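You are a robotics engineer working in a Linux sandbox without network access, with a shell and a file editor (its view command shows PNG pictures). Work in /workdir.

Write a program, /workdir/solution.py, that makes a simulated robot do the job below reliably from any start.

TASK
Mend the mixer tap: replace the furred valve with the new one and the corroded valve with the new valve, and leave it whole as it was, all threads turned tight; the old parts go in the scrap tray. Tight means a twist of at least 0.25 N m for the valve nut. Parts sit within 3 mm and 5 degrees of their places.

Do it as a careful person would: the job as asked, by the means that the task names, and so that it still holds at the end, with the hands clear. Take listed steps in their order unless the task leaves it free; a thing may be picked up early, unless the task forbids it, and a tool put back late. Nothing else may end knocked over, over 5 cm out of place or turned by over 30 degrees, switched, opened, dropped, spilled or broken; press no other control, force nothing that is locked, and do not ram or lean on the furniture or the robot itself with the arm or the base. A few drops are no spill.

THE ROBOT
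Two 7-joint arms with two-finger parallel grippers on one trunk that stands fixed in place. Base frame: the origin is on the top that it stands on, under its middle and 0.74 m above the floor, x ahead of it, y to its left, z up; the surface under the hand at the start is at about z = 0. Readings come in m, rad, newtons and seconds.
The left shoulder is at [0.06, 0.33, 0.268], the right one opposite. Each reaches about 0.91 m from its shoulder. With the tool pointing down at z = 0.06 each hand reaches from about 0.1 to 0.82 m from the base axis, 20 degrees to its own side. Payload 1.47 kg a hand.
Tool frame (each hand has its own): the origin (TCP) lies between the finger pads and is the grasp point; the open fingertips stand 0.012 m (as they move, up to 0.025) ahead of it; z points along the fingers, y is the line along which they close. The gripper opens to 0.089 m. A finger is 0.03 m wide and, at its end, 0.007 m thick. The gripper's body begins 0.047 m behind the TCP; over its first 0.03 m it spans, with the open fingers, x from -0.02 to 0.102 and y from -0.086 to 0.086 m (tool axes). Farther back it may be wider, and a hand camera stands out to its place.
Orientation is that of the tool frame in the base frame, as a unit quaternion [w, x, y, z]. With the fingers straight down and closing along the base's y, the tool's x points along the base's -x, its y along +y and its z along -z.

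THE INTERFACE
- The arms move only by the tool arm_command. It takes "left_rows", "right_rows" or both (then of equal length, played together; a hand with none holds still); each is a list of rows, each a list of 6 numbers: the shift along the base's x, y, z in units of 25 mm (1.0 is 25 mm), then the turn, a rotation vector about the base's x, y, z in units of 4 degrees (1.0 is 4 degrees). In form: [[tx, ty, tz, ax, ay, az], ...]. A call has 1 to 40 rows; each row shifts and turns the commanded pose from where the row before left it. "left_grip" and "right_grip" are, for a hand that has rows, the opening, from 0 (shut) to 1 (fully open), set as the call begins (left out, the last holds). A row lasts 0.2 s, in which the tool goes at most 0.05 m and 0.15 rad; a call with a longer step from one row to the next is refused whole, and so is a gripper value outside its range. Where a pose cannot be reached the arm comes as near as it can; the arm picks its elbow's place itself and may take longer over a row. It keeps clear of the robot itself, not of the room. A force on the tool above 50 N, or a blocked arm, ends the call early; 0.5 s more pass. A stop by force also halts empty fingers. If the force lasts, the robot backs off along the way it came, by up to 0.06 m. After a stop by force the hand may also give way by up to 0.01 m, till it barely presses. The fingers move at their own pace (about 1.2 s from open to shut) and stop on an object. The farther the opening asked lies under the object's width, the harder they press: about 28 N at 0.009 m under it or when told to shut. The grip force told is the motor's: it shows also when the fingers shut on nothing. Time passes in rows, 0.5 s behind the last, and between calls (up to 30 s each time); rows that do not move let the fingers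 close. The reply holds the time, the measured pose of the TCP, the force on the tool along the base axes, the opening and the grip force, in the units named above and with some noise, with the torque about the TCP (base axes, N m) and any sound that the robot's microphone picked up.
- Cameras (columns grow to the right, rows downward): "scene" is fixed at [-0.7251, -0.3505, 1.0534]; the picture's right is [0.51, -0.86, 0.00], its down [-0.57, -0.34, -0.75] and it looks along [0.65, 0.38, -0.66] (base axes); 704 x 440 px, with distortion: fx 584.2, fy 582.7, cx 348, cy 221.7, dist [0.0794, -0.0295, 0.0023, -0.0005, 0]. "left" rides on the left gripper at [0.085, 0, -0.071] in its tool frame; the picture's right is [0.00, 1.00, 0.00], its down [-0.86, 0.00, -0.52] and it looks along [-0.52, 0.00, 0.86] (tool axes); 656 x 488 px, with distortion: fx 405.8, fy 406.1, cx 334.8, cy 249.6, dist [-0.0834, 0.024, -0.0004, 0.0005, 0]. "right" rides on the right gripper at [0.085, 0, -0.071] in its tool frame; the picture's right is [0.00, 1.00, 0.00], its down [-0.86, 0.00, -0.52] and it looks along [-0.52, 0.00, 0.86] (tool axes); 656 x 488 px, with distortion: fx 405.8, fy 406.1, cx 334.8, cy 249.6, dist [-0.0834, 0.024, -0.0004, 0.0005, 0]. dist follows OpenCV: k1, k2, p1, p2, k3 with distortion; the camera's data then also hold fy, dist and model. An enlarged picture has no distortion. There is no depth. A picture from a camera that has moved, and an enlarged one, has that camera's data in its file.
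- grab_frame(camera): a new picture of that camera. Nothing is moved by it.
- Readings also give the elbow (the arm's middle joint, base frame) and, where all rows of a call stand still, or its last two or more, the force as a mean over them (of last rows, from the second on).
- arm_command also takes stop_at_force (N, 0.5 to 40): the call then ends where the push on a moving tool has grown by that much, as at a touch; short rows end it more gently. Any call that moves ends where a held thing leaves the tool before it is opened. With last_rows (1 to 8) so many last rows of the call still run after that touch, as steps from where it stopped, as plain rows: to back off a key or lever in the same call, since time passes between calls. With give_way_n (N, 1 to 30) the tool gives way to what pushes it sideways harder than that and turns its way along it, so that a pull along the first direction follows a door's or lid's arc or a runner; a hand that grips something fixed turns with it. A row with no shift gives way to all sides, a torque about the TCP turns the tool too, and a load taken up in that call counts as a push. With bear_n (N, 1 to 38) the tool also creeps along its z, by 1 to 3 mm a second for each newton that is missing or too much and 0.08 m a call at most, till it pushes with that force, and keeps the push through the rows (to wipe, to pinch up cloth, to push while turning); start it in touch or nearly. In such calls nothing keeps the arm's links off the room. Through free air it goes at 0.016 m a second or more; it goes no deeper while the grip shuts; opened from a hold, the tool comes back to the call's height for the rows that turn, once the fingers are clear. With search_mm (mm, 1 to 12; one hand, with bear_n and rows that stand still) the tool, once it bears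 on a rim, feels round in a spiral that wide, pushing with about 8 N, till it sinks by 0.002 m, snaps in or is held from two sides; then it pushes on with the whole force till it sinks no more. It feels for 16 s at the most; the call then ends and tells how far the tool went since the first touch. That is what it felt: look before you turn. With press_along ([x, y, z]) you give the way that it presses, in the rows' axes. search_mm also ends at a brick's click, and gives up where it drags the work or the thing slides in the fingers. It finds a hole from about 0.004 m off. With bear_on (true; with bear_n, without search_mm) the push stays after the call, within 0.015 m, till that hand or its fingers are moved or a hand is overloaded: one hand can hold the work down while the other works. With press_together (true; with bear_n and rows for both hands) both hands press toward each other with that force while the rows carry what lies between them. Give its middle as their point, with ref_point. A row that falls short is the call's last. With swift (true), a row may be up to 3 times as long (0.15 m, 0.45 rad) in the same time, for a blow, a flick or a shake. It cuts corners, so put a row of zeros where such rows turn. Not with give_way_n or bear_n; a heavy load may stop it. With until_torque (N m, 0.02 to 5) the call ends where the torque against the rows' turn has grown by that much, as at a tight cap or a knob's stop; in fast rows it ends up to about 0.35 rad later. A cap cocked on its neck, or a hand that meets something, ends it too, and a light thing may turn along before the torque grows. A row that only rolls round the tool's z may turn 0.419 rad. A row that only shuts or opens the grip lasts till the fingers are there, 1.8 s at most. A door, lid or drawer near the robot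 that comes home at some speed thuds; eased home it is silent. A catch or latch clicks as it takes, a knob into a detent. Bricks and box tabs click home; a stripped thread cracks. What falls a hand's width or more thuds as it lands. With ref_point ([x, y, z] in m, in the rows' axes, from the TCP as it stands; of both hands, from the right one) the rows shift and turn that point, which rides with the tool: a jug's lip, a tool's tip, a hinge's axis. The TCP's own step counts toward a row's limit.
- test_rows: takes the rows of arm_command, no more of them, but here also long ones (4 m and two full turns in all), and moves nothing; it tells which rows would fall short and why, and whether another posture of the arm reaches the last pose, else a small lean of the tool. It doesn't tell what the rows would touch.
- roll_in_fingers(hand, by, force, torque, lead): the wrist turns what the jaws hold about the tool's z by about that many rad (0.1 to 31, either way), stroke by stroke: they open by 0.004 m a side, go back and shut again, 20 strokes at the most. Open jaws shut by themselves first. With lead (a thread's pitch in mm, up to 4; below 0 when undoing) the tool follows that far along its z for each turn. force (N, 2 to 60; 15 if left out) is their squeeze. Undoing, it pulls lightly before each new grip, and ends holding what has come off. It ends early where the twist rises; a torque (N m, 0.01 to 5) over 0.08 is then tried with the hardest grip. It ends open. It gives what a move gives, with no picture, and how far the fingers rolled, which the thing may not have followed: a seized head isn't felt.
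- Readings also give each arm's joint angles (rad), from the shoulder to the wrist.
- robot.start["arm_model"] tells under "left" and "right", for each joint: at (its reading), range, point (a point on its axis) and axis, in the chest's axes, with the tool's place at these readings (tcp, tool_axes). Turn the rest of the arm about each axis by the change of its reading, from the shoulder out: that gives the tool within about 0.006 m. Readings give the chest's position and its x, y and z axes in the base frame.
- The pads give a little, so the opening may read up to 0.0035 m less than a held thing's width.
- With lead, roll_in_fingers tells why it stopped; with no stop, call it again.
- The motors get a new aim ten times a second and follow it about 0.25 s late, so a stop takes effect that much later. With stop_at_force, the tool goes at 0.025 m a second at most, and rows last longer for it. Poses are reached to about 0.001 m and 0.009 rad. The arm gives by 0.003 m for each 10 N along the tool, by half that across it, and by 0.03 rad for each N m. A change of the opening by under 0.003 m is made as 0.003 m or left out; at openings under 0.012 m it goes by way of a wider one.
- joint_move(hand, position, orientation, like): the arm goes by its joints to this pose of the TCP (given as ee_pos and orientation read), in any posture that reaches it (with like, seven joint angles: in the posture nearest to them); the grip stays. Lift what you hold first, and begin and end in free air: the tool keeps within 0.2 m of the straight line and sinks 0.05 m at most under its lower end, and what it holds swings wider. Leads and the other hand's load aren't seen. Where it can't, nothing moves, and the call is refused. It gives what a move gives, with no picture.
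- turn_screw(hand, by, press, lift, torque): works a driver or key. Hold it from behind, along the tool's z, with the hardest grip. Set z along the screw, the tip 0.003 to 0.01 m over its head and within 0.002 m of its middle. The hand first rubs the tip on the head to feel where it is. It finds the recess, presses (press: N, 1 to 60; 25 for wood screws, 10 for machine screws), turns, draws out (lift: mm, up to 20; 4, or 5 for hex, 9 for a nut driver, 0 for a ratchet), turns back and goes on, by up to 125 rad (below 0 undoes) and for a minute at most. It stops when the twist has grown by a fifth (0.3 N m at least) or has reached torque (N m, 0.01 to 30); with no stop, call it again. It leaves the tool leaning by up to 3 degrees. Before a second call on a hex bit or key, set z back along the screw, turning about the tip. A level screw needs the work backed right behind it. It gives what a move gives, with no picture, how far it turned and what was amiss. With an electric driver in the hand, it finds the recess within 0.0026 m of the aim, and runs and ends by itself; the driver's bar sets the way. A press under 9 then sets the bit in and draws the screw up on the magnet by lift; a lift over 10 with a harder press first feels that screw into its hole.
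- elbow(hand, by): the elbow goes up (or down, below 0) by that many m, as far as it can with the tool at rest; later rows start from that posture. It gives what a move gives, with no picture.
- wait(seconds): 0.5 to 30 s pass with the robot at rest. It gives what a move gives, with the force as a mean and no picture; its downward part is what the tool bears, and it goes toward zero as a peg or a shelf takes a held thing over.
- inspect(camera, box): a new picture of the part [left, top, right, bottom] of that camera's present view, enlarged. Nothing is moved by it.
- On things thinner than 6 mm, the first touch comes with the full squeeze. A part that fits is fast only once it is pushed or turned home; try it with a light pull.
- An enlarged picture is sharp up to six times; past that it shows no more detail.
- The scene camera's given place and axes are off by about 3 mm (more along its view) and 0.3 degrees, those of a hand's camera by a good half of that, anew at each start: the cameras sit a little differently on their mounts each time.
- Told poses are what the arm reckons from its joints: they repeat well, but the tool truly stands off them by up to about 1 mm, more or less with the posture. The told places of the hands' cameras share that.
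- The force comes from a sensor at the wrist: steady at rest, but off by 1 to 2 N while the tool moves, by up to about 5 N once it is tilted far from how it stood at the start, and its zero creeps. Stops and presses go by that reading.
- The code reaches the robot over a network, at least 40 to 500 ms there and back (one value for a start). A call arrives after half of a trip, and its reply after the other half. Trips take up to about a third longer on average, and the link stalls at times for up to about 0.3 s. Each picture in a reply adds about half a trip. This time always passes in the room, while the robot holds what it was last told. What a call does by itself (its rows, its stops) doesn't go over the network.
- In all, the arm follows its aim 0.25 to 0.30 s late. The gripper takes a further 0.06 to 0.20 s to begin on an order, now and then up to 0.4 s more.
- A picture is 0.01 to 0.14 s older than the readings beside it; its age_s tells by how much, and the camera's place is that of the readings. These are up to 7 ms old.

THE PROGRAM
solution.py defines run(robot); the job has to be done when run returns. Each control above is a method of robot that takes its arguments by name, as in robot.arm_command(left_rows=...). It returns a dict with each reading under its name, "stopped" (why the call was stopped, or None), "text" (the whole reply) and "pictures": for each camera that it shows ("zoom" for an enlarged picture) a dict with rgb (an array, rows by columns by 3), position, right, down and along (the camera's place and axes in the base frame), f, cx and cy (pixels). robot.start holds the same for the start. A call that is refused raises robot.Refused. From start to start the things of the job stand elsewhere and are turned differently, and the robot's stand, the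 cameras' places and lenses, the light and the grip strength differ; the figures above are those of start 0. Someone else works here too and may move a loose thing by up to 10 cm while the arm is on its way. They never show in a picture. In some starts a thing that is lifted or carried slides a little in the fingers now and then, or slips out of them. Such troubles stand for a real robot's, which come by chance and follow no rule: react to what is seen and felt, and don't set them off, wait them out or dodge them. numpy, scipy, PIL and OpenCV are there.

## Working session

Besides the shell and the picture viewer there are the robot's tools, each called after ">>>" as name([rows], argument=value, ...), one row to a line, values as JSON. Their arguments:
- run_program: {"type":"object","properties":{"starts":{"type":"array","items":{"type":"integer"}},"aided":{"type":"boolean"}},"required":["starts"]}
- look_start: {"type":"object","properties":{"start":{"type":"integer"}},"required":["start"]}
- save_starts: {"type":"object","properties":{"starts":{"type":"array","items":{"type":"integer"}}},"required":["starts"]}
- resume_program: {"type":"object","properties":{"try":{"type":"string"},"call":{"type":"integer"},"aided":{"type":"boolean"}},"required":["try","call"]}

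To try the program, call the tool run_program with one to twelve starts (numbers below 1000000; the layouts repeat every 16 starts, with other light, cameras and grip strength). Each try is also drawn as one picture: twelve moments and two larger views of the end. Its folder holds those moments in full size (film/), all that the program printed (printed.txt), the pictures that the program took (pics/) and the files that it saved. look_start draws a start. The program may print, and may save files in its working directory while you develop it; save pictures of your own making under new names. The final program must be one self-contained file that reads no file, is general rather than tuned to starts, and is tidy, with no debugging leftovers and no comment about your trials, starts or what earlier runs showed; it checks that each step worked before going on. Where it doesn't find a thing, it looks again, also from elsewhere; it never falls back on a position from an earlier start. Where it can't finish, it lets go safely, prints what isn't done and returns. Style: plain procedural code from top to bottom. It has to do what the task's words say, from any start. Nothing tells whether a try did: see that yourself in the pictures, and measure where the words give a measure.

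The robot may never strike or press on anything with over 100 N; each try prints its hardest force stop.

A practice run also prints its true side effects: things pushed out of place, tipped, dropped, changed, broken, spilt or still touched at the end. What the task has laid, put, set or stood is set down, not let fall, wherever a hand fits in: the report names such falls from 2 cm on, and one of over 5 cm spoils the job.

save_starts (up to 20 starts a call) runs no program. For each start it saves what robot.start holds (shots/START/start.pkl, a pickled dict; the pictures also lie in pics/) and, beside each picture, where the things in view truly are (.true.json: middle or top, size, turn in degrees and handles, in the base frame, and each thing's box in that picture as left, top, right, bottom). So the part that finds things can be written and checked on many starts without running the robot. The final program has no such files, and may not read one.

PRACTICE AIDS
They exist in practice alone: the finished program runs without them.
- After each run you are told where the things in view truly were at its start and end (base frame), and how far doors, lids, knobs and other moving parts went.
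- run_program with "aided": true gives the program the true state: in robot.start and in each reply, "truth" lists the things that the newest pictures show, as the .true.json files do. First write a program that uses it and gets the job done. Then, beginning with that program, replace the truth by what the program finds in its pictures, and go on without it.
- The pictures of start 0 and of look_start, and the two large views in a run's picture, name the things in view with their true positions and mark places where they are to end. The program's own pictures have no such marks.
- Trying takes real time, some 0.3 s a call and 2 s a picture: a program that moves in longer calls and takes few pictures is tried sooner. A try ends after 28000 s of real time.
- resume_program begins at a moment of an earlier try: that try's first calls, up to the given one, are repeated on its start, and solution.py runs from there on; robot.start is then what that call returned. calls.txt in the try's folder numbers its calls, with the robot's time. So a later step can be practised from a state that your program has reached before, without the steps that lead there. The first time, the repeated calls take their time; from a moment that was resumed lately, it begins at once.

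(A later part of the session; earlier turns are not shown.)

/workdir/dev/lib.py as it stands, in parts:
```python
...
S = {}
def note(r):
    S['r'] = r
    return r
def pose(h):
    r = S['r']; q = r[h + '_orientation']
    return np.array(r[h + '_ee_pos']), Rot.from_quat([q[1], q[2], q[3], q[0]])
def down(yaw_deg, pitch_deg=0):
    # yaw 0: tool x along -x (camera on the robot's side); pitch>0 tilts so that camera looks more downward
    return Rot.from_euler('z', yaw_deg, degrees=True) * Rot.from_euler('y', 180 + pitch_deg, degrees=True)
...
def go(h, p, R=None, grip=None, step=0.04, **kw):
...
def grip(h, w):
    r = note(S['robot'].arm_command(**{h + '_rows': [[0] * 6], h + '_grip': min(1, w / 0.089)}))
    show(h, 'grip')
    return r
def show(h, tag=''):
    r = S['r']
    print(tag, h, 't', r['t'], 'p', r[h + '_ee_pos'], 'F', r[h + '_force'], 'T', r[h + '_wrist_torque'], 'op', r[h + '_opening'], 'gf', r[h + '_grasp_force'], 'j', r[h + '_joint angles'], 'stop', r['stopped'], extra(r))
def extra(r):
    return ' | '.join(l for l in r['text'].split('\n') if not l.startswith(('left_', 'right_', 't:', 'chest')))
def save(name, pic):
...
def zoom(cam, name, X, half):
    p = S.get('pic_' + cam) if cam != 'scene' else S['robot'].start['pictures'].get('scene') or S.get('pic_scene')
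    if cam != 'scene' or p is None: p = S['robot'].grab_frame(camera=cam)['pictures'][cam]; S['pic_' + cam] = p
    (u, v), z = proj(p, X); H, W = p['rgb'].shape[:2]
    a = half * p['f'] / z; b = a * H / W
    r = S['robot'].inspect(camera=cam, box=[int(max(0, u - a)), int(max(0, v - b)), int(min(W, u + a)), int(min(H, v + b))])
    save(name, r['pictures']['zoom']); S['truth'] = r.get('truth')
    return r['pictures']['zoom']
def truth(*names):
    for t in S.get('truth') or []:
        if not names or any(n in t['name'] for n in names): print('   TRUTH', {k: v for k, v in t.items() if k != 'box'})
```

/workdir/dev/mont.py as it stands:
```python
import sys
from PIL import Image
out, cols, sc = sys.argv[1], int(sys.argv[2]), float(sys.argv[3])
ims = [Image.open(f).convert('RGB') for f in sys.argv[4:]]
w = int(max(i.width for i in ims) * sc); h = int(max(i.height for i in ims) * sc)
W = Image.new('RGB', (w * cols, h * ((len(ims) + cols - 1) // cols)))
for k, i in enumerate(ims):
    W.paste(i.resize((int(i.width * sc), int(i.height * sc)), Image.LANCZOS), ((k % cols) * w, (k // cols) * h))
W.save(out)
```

View /workdir/dev/m.png

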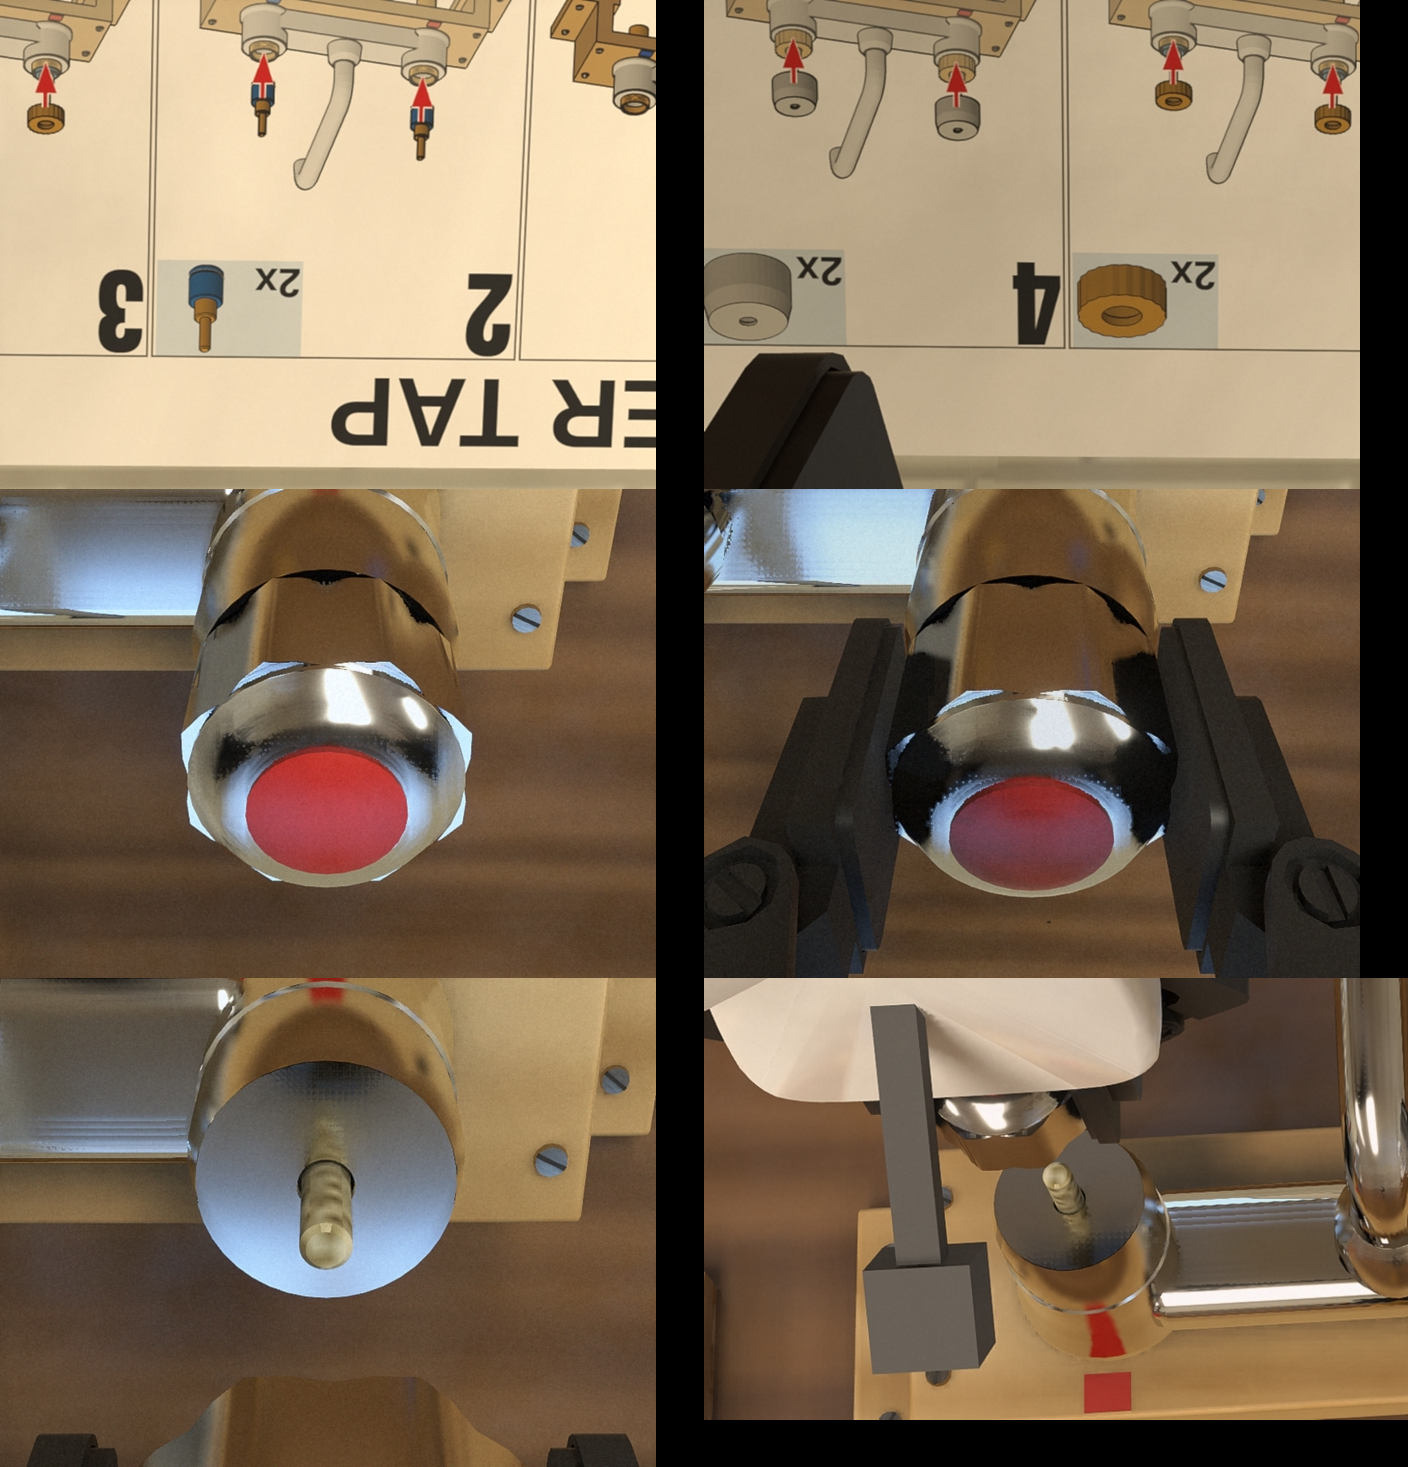

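```bash
cd /workdir; cat > dev/e3.py <<'EOF'
def run(robot):
    S['robot'] = robot; note(robot.start); note(robot.wait(seconds=0.5))
    go('left', [0.38, 0.22, 0.24], down(0))
    go('left', [0.38, 0.22, 0.04], down(0))
    go('left', [0.38, 0.22, 0.015], down(0), stop_at_force=3)
    grip('left', 0.07)
    go('left', [0.38, 0.22, 0.1], down(0))
    zoom('left', 'headdown', [0.38, 0.22, 0.02], 0.05); truth('head')
    go('left', [0.38, 0.22, 0.22], down(0))
    go('left', [0.255, 0.09, 0.22], down(0))
    go('left', [0.255, 0.09, 0.125], down(0))
    grip('left', 0.0)
    zoom('left', 'shroud', [0.255, 0.09, 0.125], 0.05)
    for i in range(4):
        r = go('left', [0.255, 0.09, 0.125 + 0.002 * (i + 1)], down(0))
        if r['left_force'][2] < -15: 
            go('left', [0.255, 0.09, 0.125], down(0))
            return
    go('left', [0.255, 0.09, 0.22], down(0))
    zoom('left', 'nut', [0.255, 0.09, 0.12], 0.04)
    zoom('scene', 'nut2', [0.255, 0.09, 0.12], 0.06)
    truth('shroud', 'nut')
EOF
cat dev/lib.py dev/e3.py > solution.py
```

```text
(no output)
```

>>> resume_program(try="003_start12", call=38, aided=true)

```text
start 12: the program ran to its end; ended at 48 s after 23 calls; force stops 0; side effects: tap shroud hot is still touched; picture: runs/004_start12/film.png
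truly, at the start (base frame, m): new valve middle [0.117, 0.006, 0.033], turned -113.0 degrees; tap shroud middle [0.255, 0.09, 0.117], turned -90.0 degrees; new valve middle [0.13, 0.19, 0.033], turned -138.0 degrees; tap shroud middle [0.255, -0.09, 0.117], turned -90.0 degrees; hot tap head middle [0.255, 0.09, 0.15], turned -90.0 degrees; cold tap head middle [0.255, -0.09, 0.15], turned -90.0 degrees; tap scrap top [0.223, -0.298, 0.004], turned -99.0 degrees; mixer tap leaflet middle [0.549, -0.311, 0.133], turned -93.0 degrees; valve block middle [0.255, 0.28, 0.008], turned -90.0 degrees
truly, at the end (base frame, m): new valve middle [0.117, 0.006, 0.033], turned -113.0 degrees; tap shroud middle [0.255, 0.091, 0.213], turned -90.0 degrees; new valve middle [0.13, 0.19, 0.033], turned -138.0 degrees; tap shroud middle [0.255, -0.09, 0.117], turned -90.0 degrees; valve nut middle [0.255, 0.09, 0.111], turned -90.0 degrees; hot tap head middle [0.38, 0.219, 0.016], turned -90.0 degrees; cold tap head middle [0.255, -0.09, 0.15], turned -90.0 degrees; furred valve middle [0.255, 0.09, 0.121], turned -90.0 degrees; tap scrap top [0.223, -0.298, 0.004], turned -99.0 degrees; valve block middle [0.255, 0.28, 0.008], turned -90.0 degrees; scrap tray middle [0.223, -0.298, 0.014], turned -99.0 degrees; mixer tap leaflet middle [0.549, -0.311, 0.133], turned -93.0 degrees
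 p [0.3792, 0.2199, 0.2195] F [-0.1, 0.0, 0.0] T [-0.01, -0.01, -0.01] op 0.0699 gf 0.0 j [0.969, -0.529, -0.564, 2.482, -0.302, 1.138, -2.543] stop None left joints allow a turn about the tool's z of: [1.222, -6.283]
go left t 38.1 p [0.2553, 0.0898, 0.2198] F [0.2, 0.2, 0.2] T [-0.03, 0.04, 0.0] op 0.0699 gf 0.2 j [1.133, -0.562, -0.215, 2.566, -0.126, 1.134, -2.14] stop None left joints allow a turn about the tool's z of: [2.094, -6.109]
go left t 39.3 p [0.2558, 0.0904, 0.1252] F [-0.2, 0.4, 0.4] T [-0.06, -0.03, 0.0] op 0.0699 gf 0.1 j [1.127, -0.401, -0.251, 2.742, -0.134, 0.799, -2.152] stop None left joints allow a turn about the tool's z of: [1.571, -6.109]
grip left t 41.5 p [0.2557, 0.0904, 0.1252] F [0.1, 0.0, 0.2] T [0.0, 0.02, 0.0] op 0.0467 gf 27.2 j [1.126, -0.403, -0.251, 2.745, -0.134, 0.796, -2.152] stop None left joints allow a turn about the tool's z of: [1.571, -6.109]
go left t 42.9 p [0.2548, 0.0897, 0.1271] F [1.1, 0.9, -0.6] T [-0.01, 0.01, 0.0] op 0.0467 gf 27.1 j [1.127, -0.408, -0.25, 2.742, -0.133, 0.803, -2.15] stop None left joints allow a turn about the tool's z of: [1.571, -6.109]
go left t 43.7 p [0.2547, 0.0898, 0.1289] F [0.7, 0.5, -0.2] T [-0.05, 0.02, -0.01] op 0.0467 gf 27.7 j [1.124, -0.417, -0.243, 2.745, -0.141, 0.805, -2.142] stop None left joints allow a turn about the tool's z of: [1.571, -6.109]
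go left t 44.6 p [0.255, 0.0905, 0.131] F [0.2, -0.1, -0.2] T [0.0, 0.01, 0.0] op 0.0467 gf 27.2 j [1.126, -0.421, -0.248, 2.738, -0.134, 0.819, -2.152] stop None left joints allow a turn about the tool's z of: [1.571, -6.109]
go left t 45.4 p [0.2551, 0.0895, 0.1328] F [0.4, 0.4, -0.5] T [-0.03, 0.0, -0.01] op 0.0467 gf 27.1 j [1.124, -0.426, -0.241, 2.738, -0.14, 0.82, -2.142] stop None left joints allow a turn about the tool's z of: [1.571, -6.109]
go left t 46.7 p [0.2547, 0.0909, 0.2205] F [0.0, -0.1, -0.2] T [0.02, -0.01, -0.01] op 0.0467 gf 27.0 j [1.15, -0.569, -0.23, 2.567, -0.138, 1.138, -2.129] stop None left joints allow a turn about the tool's z of: [2.094, -6.109]
   TRUTH {'name': 'tap shroud', 'centre': [0.255, 0.091, 0.213], 'size': [0.047, 0.047, 0.03], 'yaw': -90.0, 'tilt': 0, 'foot_top_z': [0.197, 0.228]}
   TRUTH {'name': 'tap shroud', 'centre': [0.255, -0.09, 0.117], 'size': [0.047, 0.047, 0.03], 'yaw': -90.0, 'tilt': 0, 'foot_top_z': [0.102, 0.133]}
   TRUTH {'name': 'valve nut', 'centre': [0.255, 0.09, 0.111], 'size': [0.038, 0.038, 0.016], 'yaw': -90.0, 'tilt': 0, 'foot_top_z': [0.104, 0.119]}
```

```bash
cd /workdir/runs/004_start12; grep -v TRUTH printed.txt | cut -c1-230 | head -5; tail -3 calls.txt; python3 ../../dev/mont.py ../../dev/m.png 2 1 headdown.png shroud.png nut.png nut2.png
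```

```text
go left t 28.2 p [0.3804, 0.22, 0.2403] F [0.0, 0.0, -0.4] T [-0.01, 0.0, 0.0] op 0.0426 gf 27.1 j [0.976, -0.546, -0.553, 2.433, -0.297, 1.201, -2.541] stop None left joints allow a turn about the tool's z of: [1.396, -6.283]
go left t 30.3 p [0.3792, 0.2206, 0.0401] F [0.0, -0.1, -0.4] T [0.0, -0.01, 0.0] op 0.0426 gf 27.0 j [1.094, -0.037, -0.773, 2.719, -0.061, 0.456, -2.766] stop None left joints allow a turn about the tool's z of: [1.047, -5.76]
go left t 31.9 p [0.3786, 0.2192, 0.0242] F [0.2, -0.2, -0.4] T [0.03, 0.03, 0.0] op 0.0426 gf 27.7 j [1.105, 0.04, -0.756, 2.728, 0.065, 0.386, -2.854] stop stopped in row 1 (left hand): the force on the tool changed by as much a
grip left t 33.4 p [0.38, 0.2193, 0.0243] F [0.0, 0.1, -0.1] T [-0.01, 0.0, 0.0] op 0.0699 gf 0.1 j [1.105, 0.044, -0.756, 2.724, 0.068, 0.387, -2.857] stop None left joints allow a turn about the tool's z of: [0.175, -6.283]
go left t 34.4 p [0.38, 0.2205, 0.1005] F [0.0, -0.1, -0.1] T [0.01, 0.0, 0.0] op 0.0699 gf 0.1 j [1.016, -0.291, -0.716, 2.683, -0.291, 0.696, -2.595] stop None left joints allow a turn about the tool's z of: [1.047, -5.934]
59 46.9 s inspect
60 47.3 s grab_frame
61 47.4 s inspect
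```

View /workdir/dev/m.png

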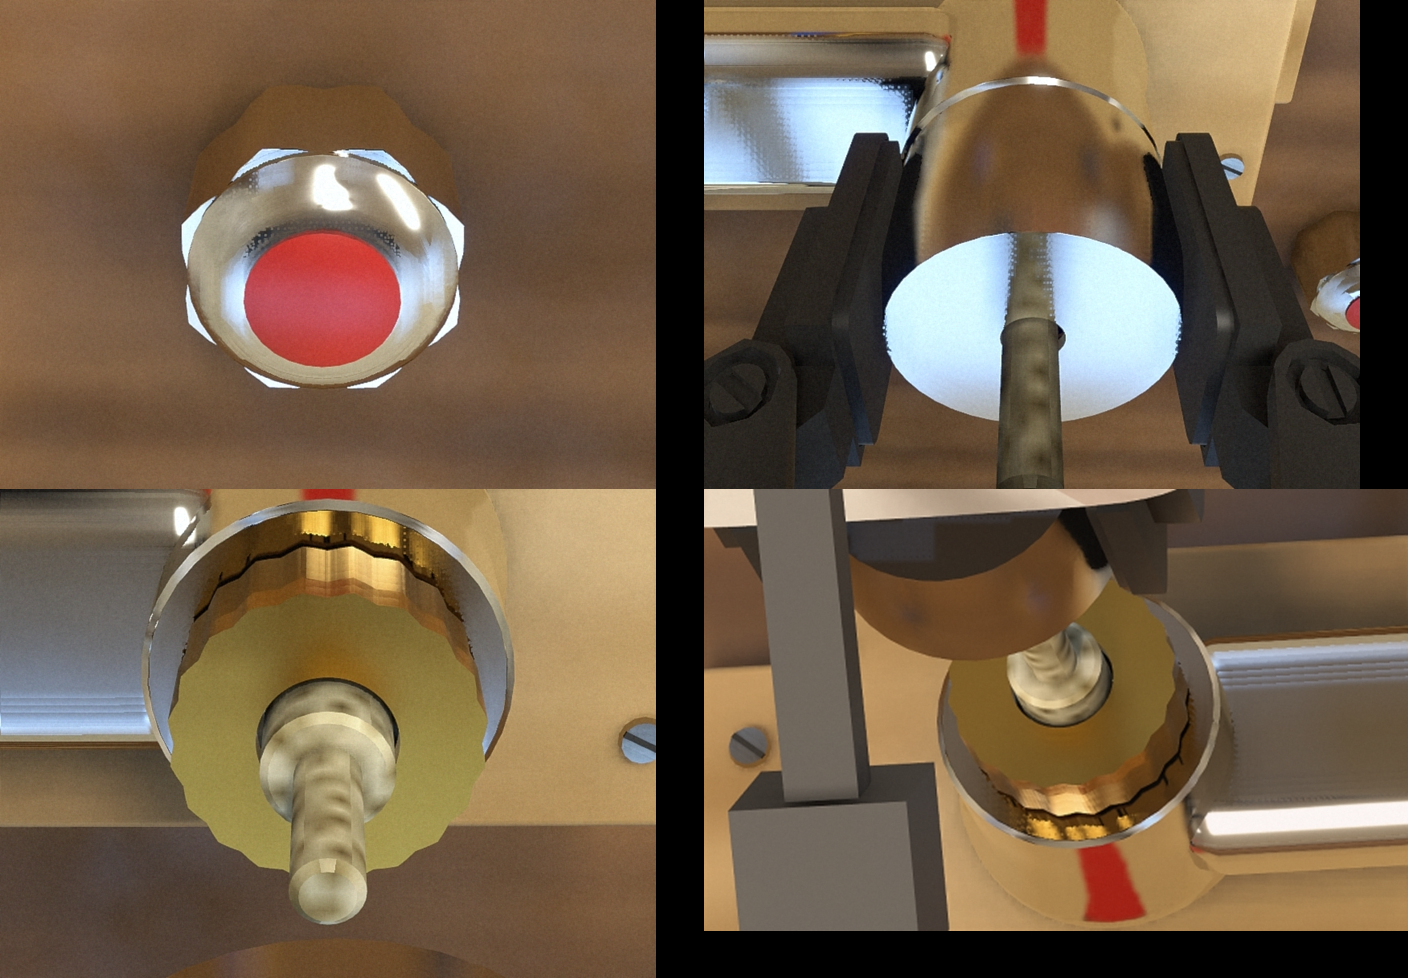

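```bash
cd /workdir; cat > dev/e4.py <<'EOF'
def run(robot):
    S['robot'] = robot; note(robot.start); note(robot.wait(seconds=0.5))
    go('left', [0.38, 0.32, 0.22], down(0))
    go('left', [0.38, 0.32, 0.04], down(0))
    go('left', [0.38, 0.32, 0.015], down(0), stop_at_force=3)
    grip('left', 0.07)
    go('left', [0.38, 0.32, 0.1], down(0))
    zoom('left', 'shrouddown', [0.38, 0.32, 0.02], 0.05); truth('shroud')
    go('left', [0.38, 0.42, 0.1], down(0))
    for w in (0.089, 0.07, 0.055, 0.046, 0.038, 0.024, 0.008):
        grip('left', w)
        go('left', [0.38, 0.42, 0.03], down(0))
        go('left', [0.38, 0.42, 0.005], down(0), stop_at_force=2, step=0.002)
        go('left', [0.38, 0.42, 0.04], down(0))
    go('left', [0.38, 0.42, 0.22], down(0), grip=0.6)
    go('left', [0.255, 0.09, 0.22], down(0))
    go('left', [0.255, 0.09, 0.14], down(0))
    go('left', [0.255, 0.09, 0.129], down(0), stop_at_force=3)
    zoom('left', 'nut', [0.255, 0.09, 0.12], 0.04)
EOF
cat dev/lib.py dev/e4.py > solution.py
```

```text
(no output)
```

>>> resume_program(try="004_start12", call=61, aided=true)

```text
start 12: the program ran to its end; ended at 103 s after 43 calls; force stops 0; side effects: none; picture: runs/005_start12/film.png
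truly, at the start (base frame, m): new valve middle [0.117, 0.006, 0.033], turned -113.0 degrees; tap shroud middle [0.255, 0.09, 0.117], turned -90.0 degrees; new valve middle [0.13, 0.19, 0.033], turned -138.0 degrees; tap shroud middle [0.255, -0.09, 0.117], turned -90.0 degrees; hot tap head middle [0.255, 0.09, 0.15], turned -90.0 degrees; cold tap head middle [0.255, -0.09, 0.15], turned -90.0 degrees; tap scrap top [0.223, -0.298, 0.004], turned -99.0 degrees; mixer tap leaflet middle [0.549, -0.311, 0.133], turned -93.0 degrees; valve block middle [0.255, 0.28, 0.008], turned -90.0 degrees
truly, at the end (base frame, m): new valve middle [0.117, 0.006, 0.033], turned -113.0 degrees; tap shroud middle [0.32, 0.323, 0.015], turned -83.0 degrees; new valve middle [0.13, 0.19, 0.033], turned -138.0 degrees; tap shroud middle [0.255, -0.09, 0.117], turned -90.0 degrees; valve nut middle [0.255, 0.09, 0.111], turned -90.0 degrees; hot tap head middle [0.38, 0.219, 0.016], turned -90.0 degrees; cold tap head middle [0.255, -0.09, 0.15], turned -90.0 degrees; furred valve middle [0.255, 0.09, 0.121], turned -90.0 degrees; tap scrap top [0.223, -0.298, 0.004], turned -99.0 degrees; valve block middle [0.255, 0.28, 0.008], turned -90.0 degrees; scrap tray middle [0.223, -0.298, 0.014], turned -99.0 degrees; mixer tap leaflet middle [0.549, -0.311, 0.133], turned -93.0 degrees
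 the force on the tool changed by as much as was asked; the commanded pose now lies on the row's line, as far along as the tool got
go left t 90.6 p [0.3798, 0.4202, 0.04] F [0.4, 0.2, 0.1] T [-0.03, 0.06, -0.01] op 0.0239 gf 0.0 j [1.173, -0.593, -1.578, 2.667, -0.979, 0.738, -2.709] stop None left joints allow a turn about the tool's z of: [0.524, -6.283]
grip left t 91.8 p [0.3798, 0.4199, 0.0401] F [0.2, 0.2, 0.0] T [-0.02, 0.04, -0.01] op 0.008 gf 0.2 j [1.173, -0.593, -1.578, 2.667, -0.979, 0.738, -2.709] stop None left joints allow a turn about the tool's z of: [0.524, -6.283]
go left t 92.7 p [0.3797, 0.42, 0.03] F [0.1, 0.2, 0.3] T [-0.03, 0.01, 0.0] op 0.008 gf 0.0 j [1.227, -0.583, -1.646, 2.665, -1.007, 0.707, -2.7] stop None left joints allow a turn about the tool's z of: [0.524, -6.283]
go left t 94.2 p [0.3799, 0.4198, 0.0253] F [0.1, -0.2, 0.3] T [0.03, 0.01, 0.0] op 0.008 gf 0.0 j [1.257, -0.579, -1.682, 2.663, -1.023, 0.691, -2.688] stop stopped in row 5 (left hand): the force on the tool changed by as much as was asked; the commanded pose now lies on the row's line, as far along as the tool got left joints allow a turn about the tool's z of: [0.524, -6.283] | stopped in row 5 (left hand): the force on the tool changed by as much as was asked; the commanded pose now lies on the row's line, as far along as the tool got
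go left t 95.1 p [0.3796, 0.4204, 0.0395] F [-0.2, 0.4, -0.2] T [-0.06, -0.03, 0.0] op 0.008 gf 0.1 j [1.171, -0.592, -1.58, 2.667, -0.979, 0.737, -2.717] stop None left joints allow a turn about the tool's z of: [0.524, -6.283]
go left t 96.7 p [0.3807, 0.4196, 0.2209] F [-0.1, 0.2, 0.5] T [-0.03, -0.02, -0.01] op 0.0532 gf 0.1 j [0.857, -0.843, -0.918, 2.461, -0.658, 1.332, -2.826] stop None left joints allow a turn about the tool's z of: [0.698, -6.283]
go left t 100.0 p [0.2555, 0.0915, 0.219] F [0.2, 0.2, -0.1] T [-0.04, 0.03, 0.0] op 0.0532 gf 0.0 j [1.227, -0.583, -0.305, 2.571, -0.176, 1.136, -2.1] stop None left joints allow a turn about the tool's z of: [2.094, -6.109]
go left t 101.0 p [0.2553, 0.0896, 0.141] F [-0.2, 0.0, 0.7] T [-0.01, -0.04, 0.0] op 0.0532 gf 0.0 j [1.223, -0.45, -0.34, 2.717, -0.19, 0.866, -2.103] stop None left joints allow a turn about the tool's z of: [1.571, -6.109]
go left t 103.0 p [0.2534, 0.089, 0.1276] F [0.1, 0.2, 0.0] T [-0.04, 0.01, 0.0] op 0.0532 gf 0.1 j [1.22, -0.426, -0.335, 2.745, -0.197, 0.808, -2.086] stop None left joints allow a turn about the tool's z of: [1.571, -6.109]
```

```bash
cd /workdir/runs/005_start12; grep -v TRUTH printed.txt | sed 's/ j \[.*\] stop/ stop/; s/left joints allow.*//' | cut -c1-170 | grep -E 'stopped|grip'; tail -1 calls.txt; grep -m1 stopped printed.txt
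```

```text
go left t 50.4 p [0.3576, 0.2799, 0.2198] F [0.2, 0.1, 0.1] T [-0.02, 0.03, -0.01] op 0.0087 gf 1.2 stop stopped in row 6 (left hand): the held thing left the tool; the c
go left t 54.5 p [0.3798, 0.3206, 0.0242] F [-0.2, 0.1, 0.6] T [-0.04, -0.04, 0.0] op 0.0 gf 20.9 stop stopped in row 1 (left hand): the force on the tool changed by as m
grip left t 56.4 p [0.3802, 0.3201, 0.0237] F [0.1, 0.1, 0.1] T [-0.02, 0.01, -0.01] op 0.0699 gf 0.1 stop None 
grip left t 62.0 p [0.3808, 0.4192, 0.0994] F [-0.1, 0.2, -0.1] T [-0.04, -0.01, 0.0] op 0.0889 gf 0.0 stop None 
go left t 66.0 p [0.3796, 0.4205, 0.0124] F [0.2, 0.1, 0.8] T [-0.01, 0.03, 0.0] op 0.0889 gf 0.3 stop stopped in row 11 (left hand): the force on the tool changed by as 
grip left t 68.1 p [0.3799, 0.42, 0.0397] F [-0.1, 0.3, 0.3] T [-0.05, -0.01, -0.01] op 0.0699 gf 0.0 stop None 
go left t 71.3 p [0.3797, 0.4203, 0.019] F [-0.1, 0.6, 1.3] T [-0.05, 0.02, -0.01] op 0.0699 gf 0.0 stop stopped in row 8 (left hand): the force on the tool changed by as
grip left t 73.4 p [0.3805, 0.4197, 0.0393] F [0.0, 0.1, 0.0] T [-0.02, 0.0, -0.01] op 0.0547 gf 0.0 stop None 
go left t 76.1 p [0.3798, 0.4198, 0.0219] F [0.2, 0.2, 0.7] T [-0.02, 0.0, 0.01] op 0.0547 gf 0.0 stop stopped in row 6 (left hand): the force on the tool changed by as m
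grip left t 78.2 p [0.3796, 0.42, 0.0401] F [0.0, 0.1, 0.0] T [-0.02, 0.0, -0.01] op 0.046 gf 0.1 stop None 
go left t 80.7 p [0.3798, 0.4195, 0.0238] F [0.1, 0.0, 0.9] T [0.01, 0.01, 0.0] op 0.046 gf 0.0 stop stopped in row 5 (left hand): the force on the tool changed by as muc
grip left t 82.8 p [0.3802, 0.4204, 0.0397] F [0.0, 0.3, 0.3] T [-0.04, 0.0, 0.0] op 0.038 gf 0.1 stop None 
go left t 85.3 p [0.3803, 0.42, 0.0244] F [0.1, 0.2, 0.6] T [0.02, 0.02, -0.01] op 0.038 gf 0.1 stop stopped in row 5 (left hand): the force on the tool changed by as muc
grip left t 87.4 p [0.3796, 0.4197, 0.0403] F [0.2, -0.1, 0.1] T [0.01, 0.04, -0.01] op 0.0239 gf 0.1 stop None 
go left t 89.7 p [0.3806, 0.4203, 0.025] F [0.3, 0.4, 0.7] T [-0.03, 0.05, 0.0] op 0.0239 gf 0.2 stop stopped in row 4 (left hand): the force on the tool changed by as mu
grip left t 91.8 p [0.3798, 0.4199, 0.0401] F [0.2, 0.2, 0.0] T [-0.02, 0.04, -0.01] op 0.008 gf 0.2 stop None 
go left t 94.2 p [0.3799, 0.4198, 0.0253] F [0.1, -0.2, 0.3] T [0.03, 0.01, 0.0] op 0.008 gf 0.0 stop stopped in row 5 (left hand): the force on the tool changed by as mu
104 103.3 s inspect
go left t 50.4 p [0.3576, 0.2799, 0.2198] F [0.2, 0.1, 0.1] T [-0.02, 0.03, -0.01] op 0.0087 gf 1.2 j [0.88, -0.716, -0.611, 2.569, -0.405, 1.223, -2.597] stop stopped in row 6 (left hand): the held thing left the tool; the commanded pose is now the measured one left joints allow a turn about the tool's z of: [1.396, -6.283] | heard: thud | stopped in row 6 (left hand): the held thing left the tool; the commanded pose is now the measured one
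```

View /workdir/runs/005_start12/film.png

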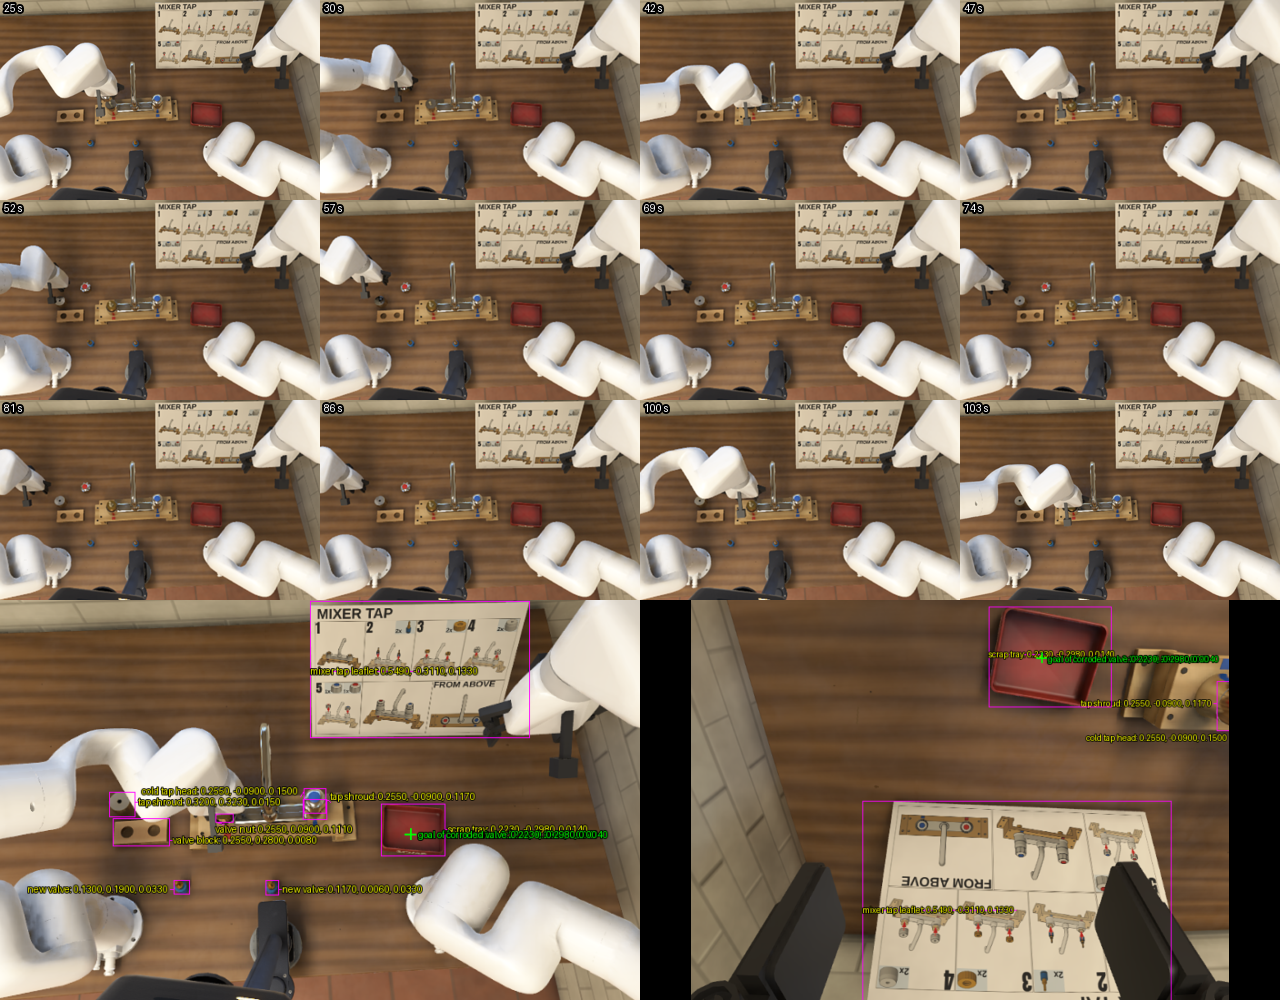

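```bash
cd /workdir; python3 - <<'EOF'
s=open('dev/lib.py').read()
s=s.replace("""'j', r[h + '_joint angles'], 'stop', r['stopped'], extra(r))""","""extra(r))""")
s=s.replace("""if not l.startswith(('left_', 'right_', 't:', 'chest')))""","""if not l.startswith(('left_', 'right_', 't:', 'chest', 'left joints', 'right joints')))""")
open('dev/lib.py','w').write(s)
EOF
cat > dev/e5.py <<'EOF'
def run(robot):
    S['robot'] = robot; note(robot.start); note(robot.wait(seconds=0.5))
    go('left', [0.255, 0.09, 0.1295], down(0))
    grip('left', 0.0)
    zoom('left', 'nut0', [0.255, 0.09, 0.12], 0.04); truth('nut')
    for i in range(6):
        r = note(robot.roll_in_fingers(hand='left', by=-3.14, lead=-2, force=30, torque=1.0)); show('left', 'roll')
        if i == 0: print(r.keys())
        zoom('left', 'nut%d' % (i + 1), [0.255, 0.09, 0.12], 0.04); truth('nut')
        if r['left_grasp_force'] > 5: break
EOF
cat dev/lib.py dev/e5.py > solution.py
```

```text
(no output)
```

>>> resume_program(try="005_start12", call=104, aided=true)

```text
start 12: the program ran to its end; ended at 241 s after 23 calls; force stops 0; side effects: none; picture: runs/006_start12/film.png
truly, at the start (base frame, m): new valve middle [0.117, 0.006, 0.033], turned -113.0 degrees; tap shroud middle [0.255, 0.09, 0.117], turned -90.0 degrees; new valve middle [0.13, 0.19, 0.033], turned -138.0 degrees; tap shroud middle [0.255, -0.09, 0.117], turned -90.0 degrees; hot tap head middle [0.255, 0.09, 0.15], turned -90.0 degrees; cold tap head middle [0.255, -0.09, 0.15], turned -90.0 degrees; tap scrap top [0.223, -0.298, 0.004], turned -99.0 degrees; mixer tap leaflet middle [0.549, -0.311, 0.133], turned -93.0 degrees; valve block middle [0.255, 0.28, 0.008], turned -90.0 degrees
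truly, at the end (base frame, m): new valve middle [0.117, 0.006, 0.033], turned -113.0 degrees; tap shroud middle [0.32, 0.323, 0.015], turned -83.0 degrees; new valve middle [0.13, 0.19, 0.033], turned -138.0 degrees; tap shroud middle [0.255, -0.09, 0.117], turned -90.0 degrees; valve nut middle [0.255, 0.09, 0.116], turned -91.0 degrees; cold tap head middle [0.255, -0.09, 0.15], turned -90.0 degrees; furred valve middle [0.255, 0.09, 0.121], turned -90.0 degrees; tap scrap top [0.223, -0.298, 0.004], turned -99.0 degrees; valve block middle [0.255, 0.28, 0.008], turned -90.0 degrees; scrap tray middle [0.223, -0.298, 0.014], turned -99.0 degrees; mixer tap leaflet middle [0.549, -0.311, 0.133], turned -93.0 degrees
 [0.2554, 0.0898, 0.1298] F [0.6, 0.1, -0.2] T [-0.02, 0.07, -0.01] op 0.0532 gf 0.1 
grip left t 107.3 p [0.2558, 0.09, 0.1299] F [-0.1, 0.2, 0.3] T [0.0, -0.03, -0.03] op 0.038 gf 28.1 
   TRUTH {'name': 'valve nut', 'centre': [0.255, 0.09, 0.111], 'size': [0.038, 0.038, 0.016], 'yaw': -90.0, 'tilt': 0, 'foot_top_z': [0.104, 0.119]}
roll left t 118.8 p [0.2545, 0.0902, 0.1309] F [0.1, 0.1, 0.1] T [-0.01, 0.01, -0.01] op 0.0578 gf 0.0 fingers rolled: -3.142 | strokes: 2
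dict_keys(['stopped', 'text', 't', 'left_ee_pos', 'left_orientation', 'left_force', 'left_mean force', 'left_wrist_torque', 'left_opening', 'left_grasp_force', 'left_joint angles', 'left_elbow', 'right_ee_pos', 'right_orientation', 'right_force', 'right_mean force', 'right_wrist_torque', 'right_opening', 'right_grasp_force', 'right_joint angles', 'right_elbow', 'chest position', 'chest axes', 'fingers rolled', 'strokes', 'truth', 'pictures'])
   TRUTH {'name': 'valve nut', 'centre': [0.255, 0.09, 0.112], 'size': [0.038, 0.038, 0.016], 'yaw': 90.0, 'tilt': 0, 'foot_top_z': [0.104, 0.12]}
roll left t 143.1 p [0.2554, 0.0901, 0.1319] F [-0.1, 0.0, -0.1] T [0.0, -0.01, 0.0] op 0.0578 gf 0.0 fingers rolled: -3.142 | strokes: 3
   TRUTH {'name': 'valve nut', 'centre': [0.255, 0.09, 0.113], 'size': [0.038, 0.038, 0.016], 'yaw': -91.0, 'tilt': 0, 'foot_top_z': [0.105, 0.121]}
roll left t 167.6 p [0.255, 0.0899, 0.1326] F [0.0, 0.0, -0.1] T [0.0, 0.01, 0.0] op 0.0578 gf 0.1 fingers rolled: -3.142 | strokes: 3
   TRUTH {'name': 'valve nut', 'centre': [0.255, 0.09, 0.114], 'size': [0.038, 0.038, 0.016], 'yaw': 89.0, 'tilt': 0, 'foot_top_z': [0.106, 0.121]}
roll left t 192.0 p [0.2552, 0.0899, 0.1331] F [-0.1, 0.1, -0.2] T [-0.01, -0.02, 0.0] op 0.0578 gf 0.0 fingers rolled: -3.142 | strokes: 3
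   TRUTH {'name': 'valve nut', 'centre': [0.255, 0.09, 0.114], 'size': [0.038, 0.038, 0.016], 'yaw': -91.0, 'tilt': 0, 'foot_top_z': [0.107, 0.122]}
roll left t 216.5 p [0.2555, 0.0897, 0.1337] F [0.0, 0.2, 0.2] T [-0.03, 0.0, 0.0] op 0.0578 gf 0.1 fingers rolled: -3.142 | strokes: 3
   TRUTH {'name': 'valve nut', 'centre': [0.255, 0.09, 0.115], 'size': [0.038, 0.038, 0.016], 'yaw': 89.0, 'tilt': 0, 'foot_top_z': [0.107, 0.123]}
roll left t 241.1 p [0.2556, 0.0899, 0.1348] F [0.2, 0.1, -0.3] T [-0.02, 0.03, 0.0] op 0.0578 gf 0.1 fingers rolled: -3.142 | strokes: 3
   TRUTH {'name': 'valve nut', 'centre': [0.255, 0.09, 0.116], 'size': [0.038, 0.038, 0.016], 'yaw': -91.0, 'tilt': 0, 'foot_top_z': [0.108, 0.124]}
```

```bash
cd /workdir; tail -1 runs/006_start12/calls.txt; cat > dev/e6.py <<'EOF'
def run(robot):
    S['robot'] = robot; note(robot.start); note(robot.wait(seconds=0.5))
    for i in range(6):
        r = note(robot.roll_in_fingers(hand='left', by=-6.28, lead=-1.5, force=30, torque=1.0)); show('left', 'roll')
        zoom('left', 'nut%d' % (i + 1), [0.255, 0.09, 0.12], 0.04); truth('nut')
        if r['left_grasp_force'] > 5: break
    else: return
    p, R = pose('left')
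    go('left', p + [0, 0, 0.004], R); go('left', p + [0, 0, 0.008], R)
    go('left', [0.255, 0.09, 0.23], R)
    go('left', [0.255, 0.09, 0.23], down(0))
    zoom('left', 'valve', [0.255, 0.09, 0.12], 0.04); truth('nut', 'furred')
    zoom('scene', 'valve2', [0.255, 0.09, 0.12], 0.06)
EOF
cat dev/lib.py dev/e6.py > solution.py
```

```text
127 241.3 s inspect
```

>>> resume_program(try="006_start12", call=127, aided=true)

```text
start 12: the program ran to its end; ended at 271 s after 12 calls; force stops 0; side effects: tap nut hot is still touched; picture: runs/007_start12/film.png
truly, at the start (base frame, m): new valve middle [0.117, 0.006, 0.033], turned -113.0 degrees; tap shroud middle [0.255, 0.09, 0.117], turned -90.0 degrees; new valve middle [0.13, 0.19, 0.033], turned -138.0 degrees; tap shroud middle [0.255, -0.09, 0.117], turned -90.0 degrees; hot tap head middle [0.255, 0.09, 0.15], turned -90.0 degrees; cold tap head middle [0.255, -0.09, 0.15], turned -90.0 degrees; tap scrap top [0.223, -0.298, 0.004], turned -99.0 degrees; mixer tap leaflet middle [0.549, -0.311, 0.133], turned -93.0 degrees; valve block middle [0.255, 0.28, 0.008], turned -90.0 degrees
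truly, at the end (base frame, m): new valve middle [0.117, 0.006, 0.033], turned -113.0 degrees; tap shroud middle [0.32, 0.323, 0.015], turned -83.0 degrees; tap shroud middle [0.255, -0.09, 0.117], turned -90.0 degrees; valve nut middle [0.255, 0.09, 0.211], turned -94.0 degrees; hot tap head middle [0.38, 0.219, 0.016], turned -90.0 degrees; cold tap head middle [0.255, -0.09, 0.15], turned -90.0 degrees; furred valve middle [0.255, 0.09, 0.121], turned -90.0 degrees; tap scrap top [0.223, -0.298, 0.004], turned -99.0 degrees; valve block middle [0.255, 0.28, 0.008], turned -90.0 degrees; scrap tray middle [0.223, -0.298, 0.014], turned -99.0 degrees; mixer tap leaflet middle [0.549, -0.311, 0.133], turned -93.0 degrees
roll left t 265.2 p [0.2545, 0.0902, 0.1401] F [-0.1, 0.1, -0.7] T [-0.01, -0.01, 0.0] op 0.0384 gf 27.1 fingers rolled: -5.76 | strokes: 3 | stopped: it has come off its thread and is still held
   TRUTH {'name': 'valve nut', 'centre': [0.255, 0.09, 0.121], 'size': [0.038, 0.038, 0.016], 'yaw': -121.0, 'tilt': 1, 'foot_top_z': [0.113, 0.129]}
go left t 266.5 p [0.254, 0.0906, 0.1441] F [-0.2, -0.1, -0.6] T [0.01, -0.03, 0.01] op 0.0384 gf 27.5 
go left t 267.4 p [0.2553, 0.0899, 0.1487] F [-0.3, -0.1, -0.5] T [0.03, -0.03, 0.0] op 0.0384 gf 27.3 
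go left t 268.6 p [0.2546, 0.0901, 0.2299] F [-0.1, -0.1, -0.8] T [0.02, -0.01, 0.01] op 0.0384 gf 27.3 
go left t 270.2 p [0.2549, 0.0899, 0.2301] F [0.0, 0.0, -0.9] T [0.01, 0.0, 0.0] op 0.0384 gf 27.6 left hand out of reach, approached as far as the arm can: row 5 (row 5: the arm would meet the robot's body; short by 0.0 m and 0.052 rad)
   TRUTH {'name': 'valve nut', 'centre': [0.255, 0.09, 0.211], 'size': [0.038, 0.038, 0.016], 'yaw': -94.0, 'tilt': 0, 'foot_top_z': [0.203, 0.219]}
   TRUTH {'name': 'furred valve', 'centre': [0.255, 0.09, 0.121], 'size': [0.024, 0.024, 0.066], 'yaw': -90.0, 'tilt': 0, 'foot_top_z': [0.088, 0.154]}
```

```bash
cd /workdir/runs/007_start12; cat printed.txt | cut -c1-250 | head -8; tail -1 calls.txt; python3 ../../dev/mont.py ../../dev/m.png 2 1 valve.png valve2.png
```

```text
roll left t 265.2 p [0.2545, 0.0902, 0.1401] F [-0.1, 0.1, -0.7] T [-0.01, -0.01, 0.0] op 0.0384 gf 27.1 fingers rolled: -5.76 | strokes: 3 | stopped: it has come off its thread and is still held
   TRUTH {'name': 'valve nut', 'centre': [0.255, 0.09, 0.121], 'size': [0.038, 0.038, 0.016], 'yaw': -121.0, 'tilt': 1, 'foot_top_z': [0.113, 0.129]}
go left t 266.5 p [0.254, 0.0906, 0.1441] F [-0.2, -0.1, -0.6] T [0.01, -0.03, 0.01] op 0.0384 gf 27.5 
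go left t 267.4 p [0.2553, 0.0899, 0.1487] F [-0.3, -0.1, -0.5] T [0.03, -0.03, 0.0] op 0.0384 gf 27.3 
go left t 268.6 p [0.2546, 0.0901, 0.2299] F [-0.1, -0.1, -0.8] T [0.02, -0.01, 0.01] op 0.0384 gf 27.3 
go left t 270.2 p [0.2549, 0.0899, 0.2301] F [0.0, 0.0, -0.9] T [0.01, 0.0, 0.0] op 0.0384 gf 27.6 left hand out of reach, approached as far as the arm can: row 5 (row 5: the arm would meet the robot's body; short by 0.0 m and 0.052 rad)
   TRUTH {'name': 'valve nut', 'centre': [0.255, 0.09, 0.211], 'size': [0.038, 0.038, 0.016], 'yaw': -94.0, 'tilt': 0, 'foot_top_z': [0.203, 0.219]}
   TRUTH {'name': 'furred valve', 'centre': [0.255, 0.09, 0.121], 'size': [0.024, 0.024, 0.066], 'yaw': -90.0, 'tilt': 0, 'foot_top_z': [0.088, 0.154]}
139 271.0 s inspect
```

View /workdir/dev/m.png

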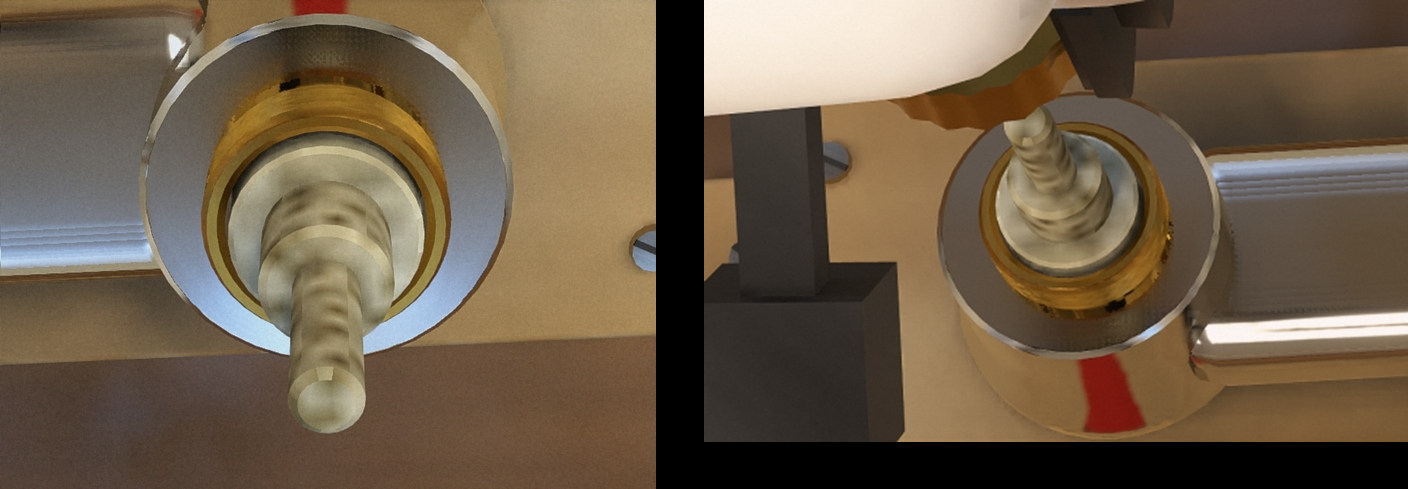

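```bash
cd /workdir; cat > dev/e7.py <<'EOF'
def J(h): print('   joints', S['r'][h + '_joint angles'], S['r'][h + '_elbow'])
def run(robot):
    S['robot'] = robot; note(robot.start); note(robot.wait(seconds=0.5)); J('left')
    go('left', [0.38, 0.14, 0.19], down(0)); J('left')
    go('left', [0.38, 0.14, 0.04], down(0))
    go('left', [0.38, 0.14, 0.015], down(0), stop_at_force=2)
    grip('left', 0.06)
    go('left', [0.38, 0.14, 0.1], down(0))
    zoom('left', 'nutdown', [0.38, 0.14, 0.01], 0.05); truth('nut')
    go('left', [0.38, 0.14, 0.2], down(0))
    go('left', [0.255, 0.09, 0.2], down(0), grip=0.35)
    go('left', [0.255, 0.09, 0.142], down(0)); J('left')
    grip('left', 0.0)
    zoom('left', 'oldgrip', [0.255, 0.09, 0.13], 0.04)
    for i in range(8):
        r = go('left', [0.255, 0.09, 0.142 + 0.002 * (i + 1)], down(0))
    go('left', [0.255, 0.09, 0.25], down(0))
    zoom('left', 'bore', [0.255, 0.09, 0.11], 0.04); truth('furred')
    zoom('scene', 'bore2', [0.255, 0.09, 0.15], 0.1)
    go('left', [0.30, -0.24, 0.25], down(0)); J('left')
    go('left', [0.223, -0.298, 0.25], down(0)); J('left')
    zoom('left', 'tray', [0.223, -0.298, 0.01], 0.1)
    zoom('scene', 'bore3', [0.255, 0.09, 0.11], 0.06)
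EOF
cat dev/lib.py dev/e7.py > solution.py
```

```text
(no output)
```

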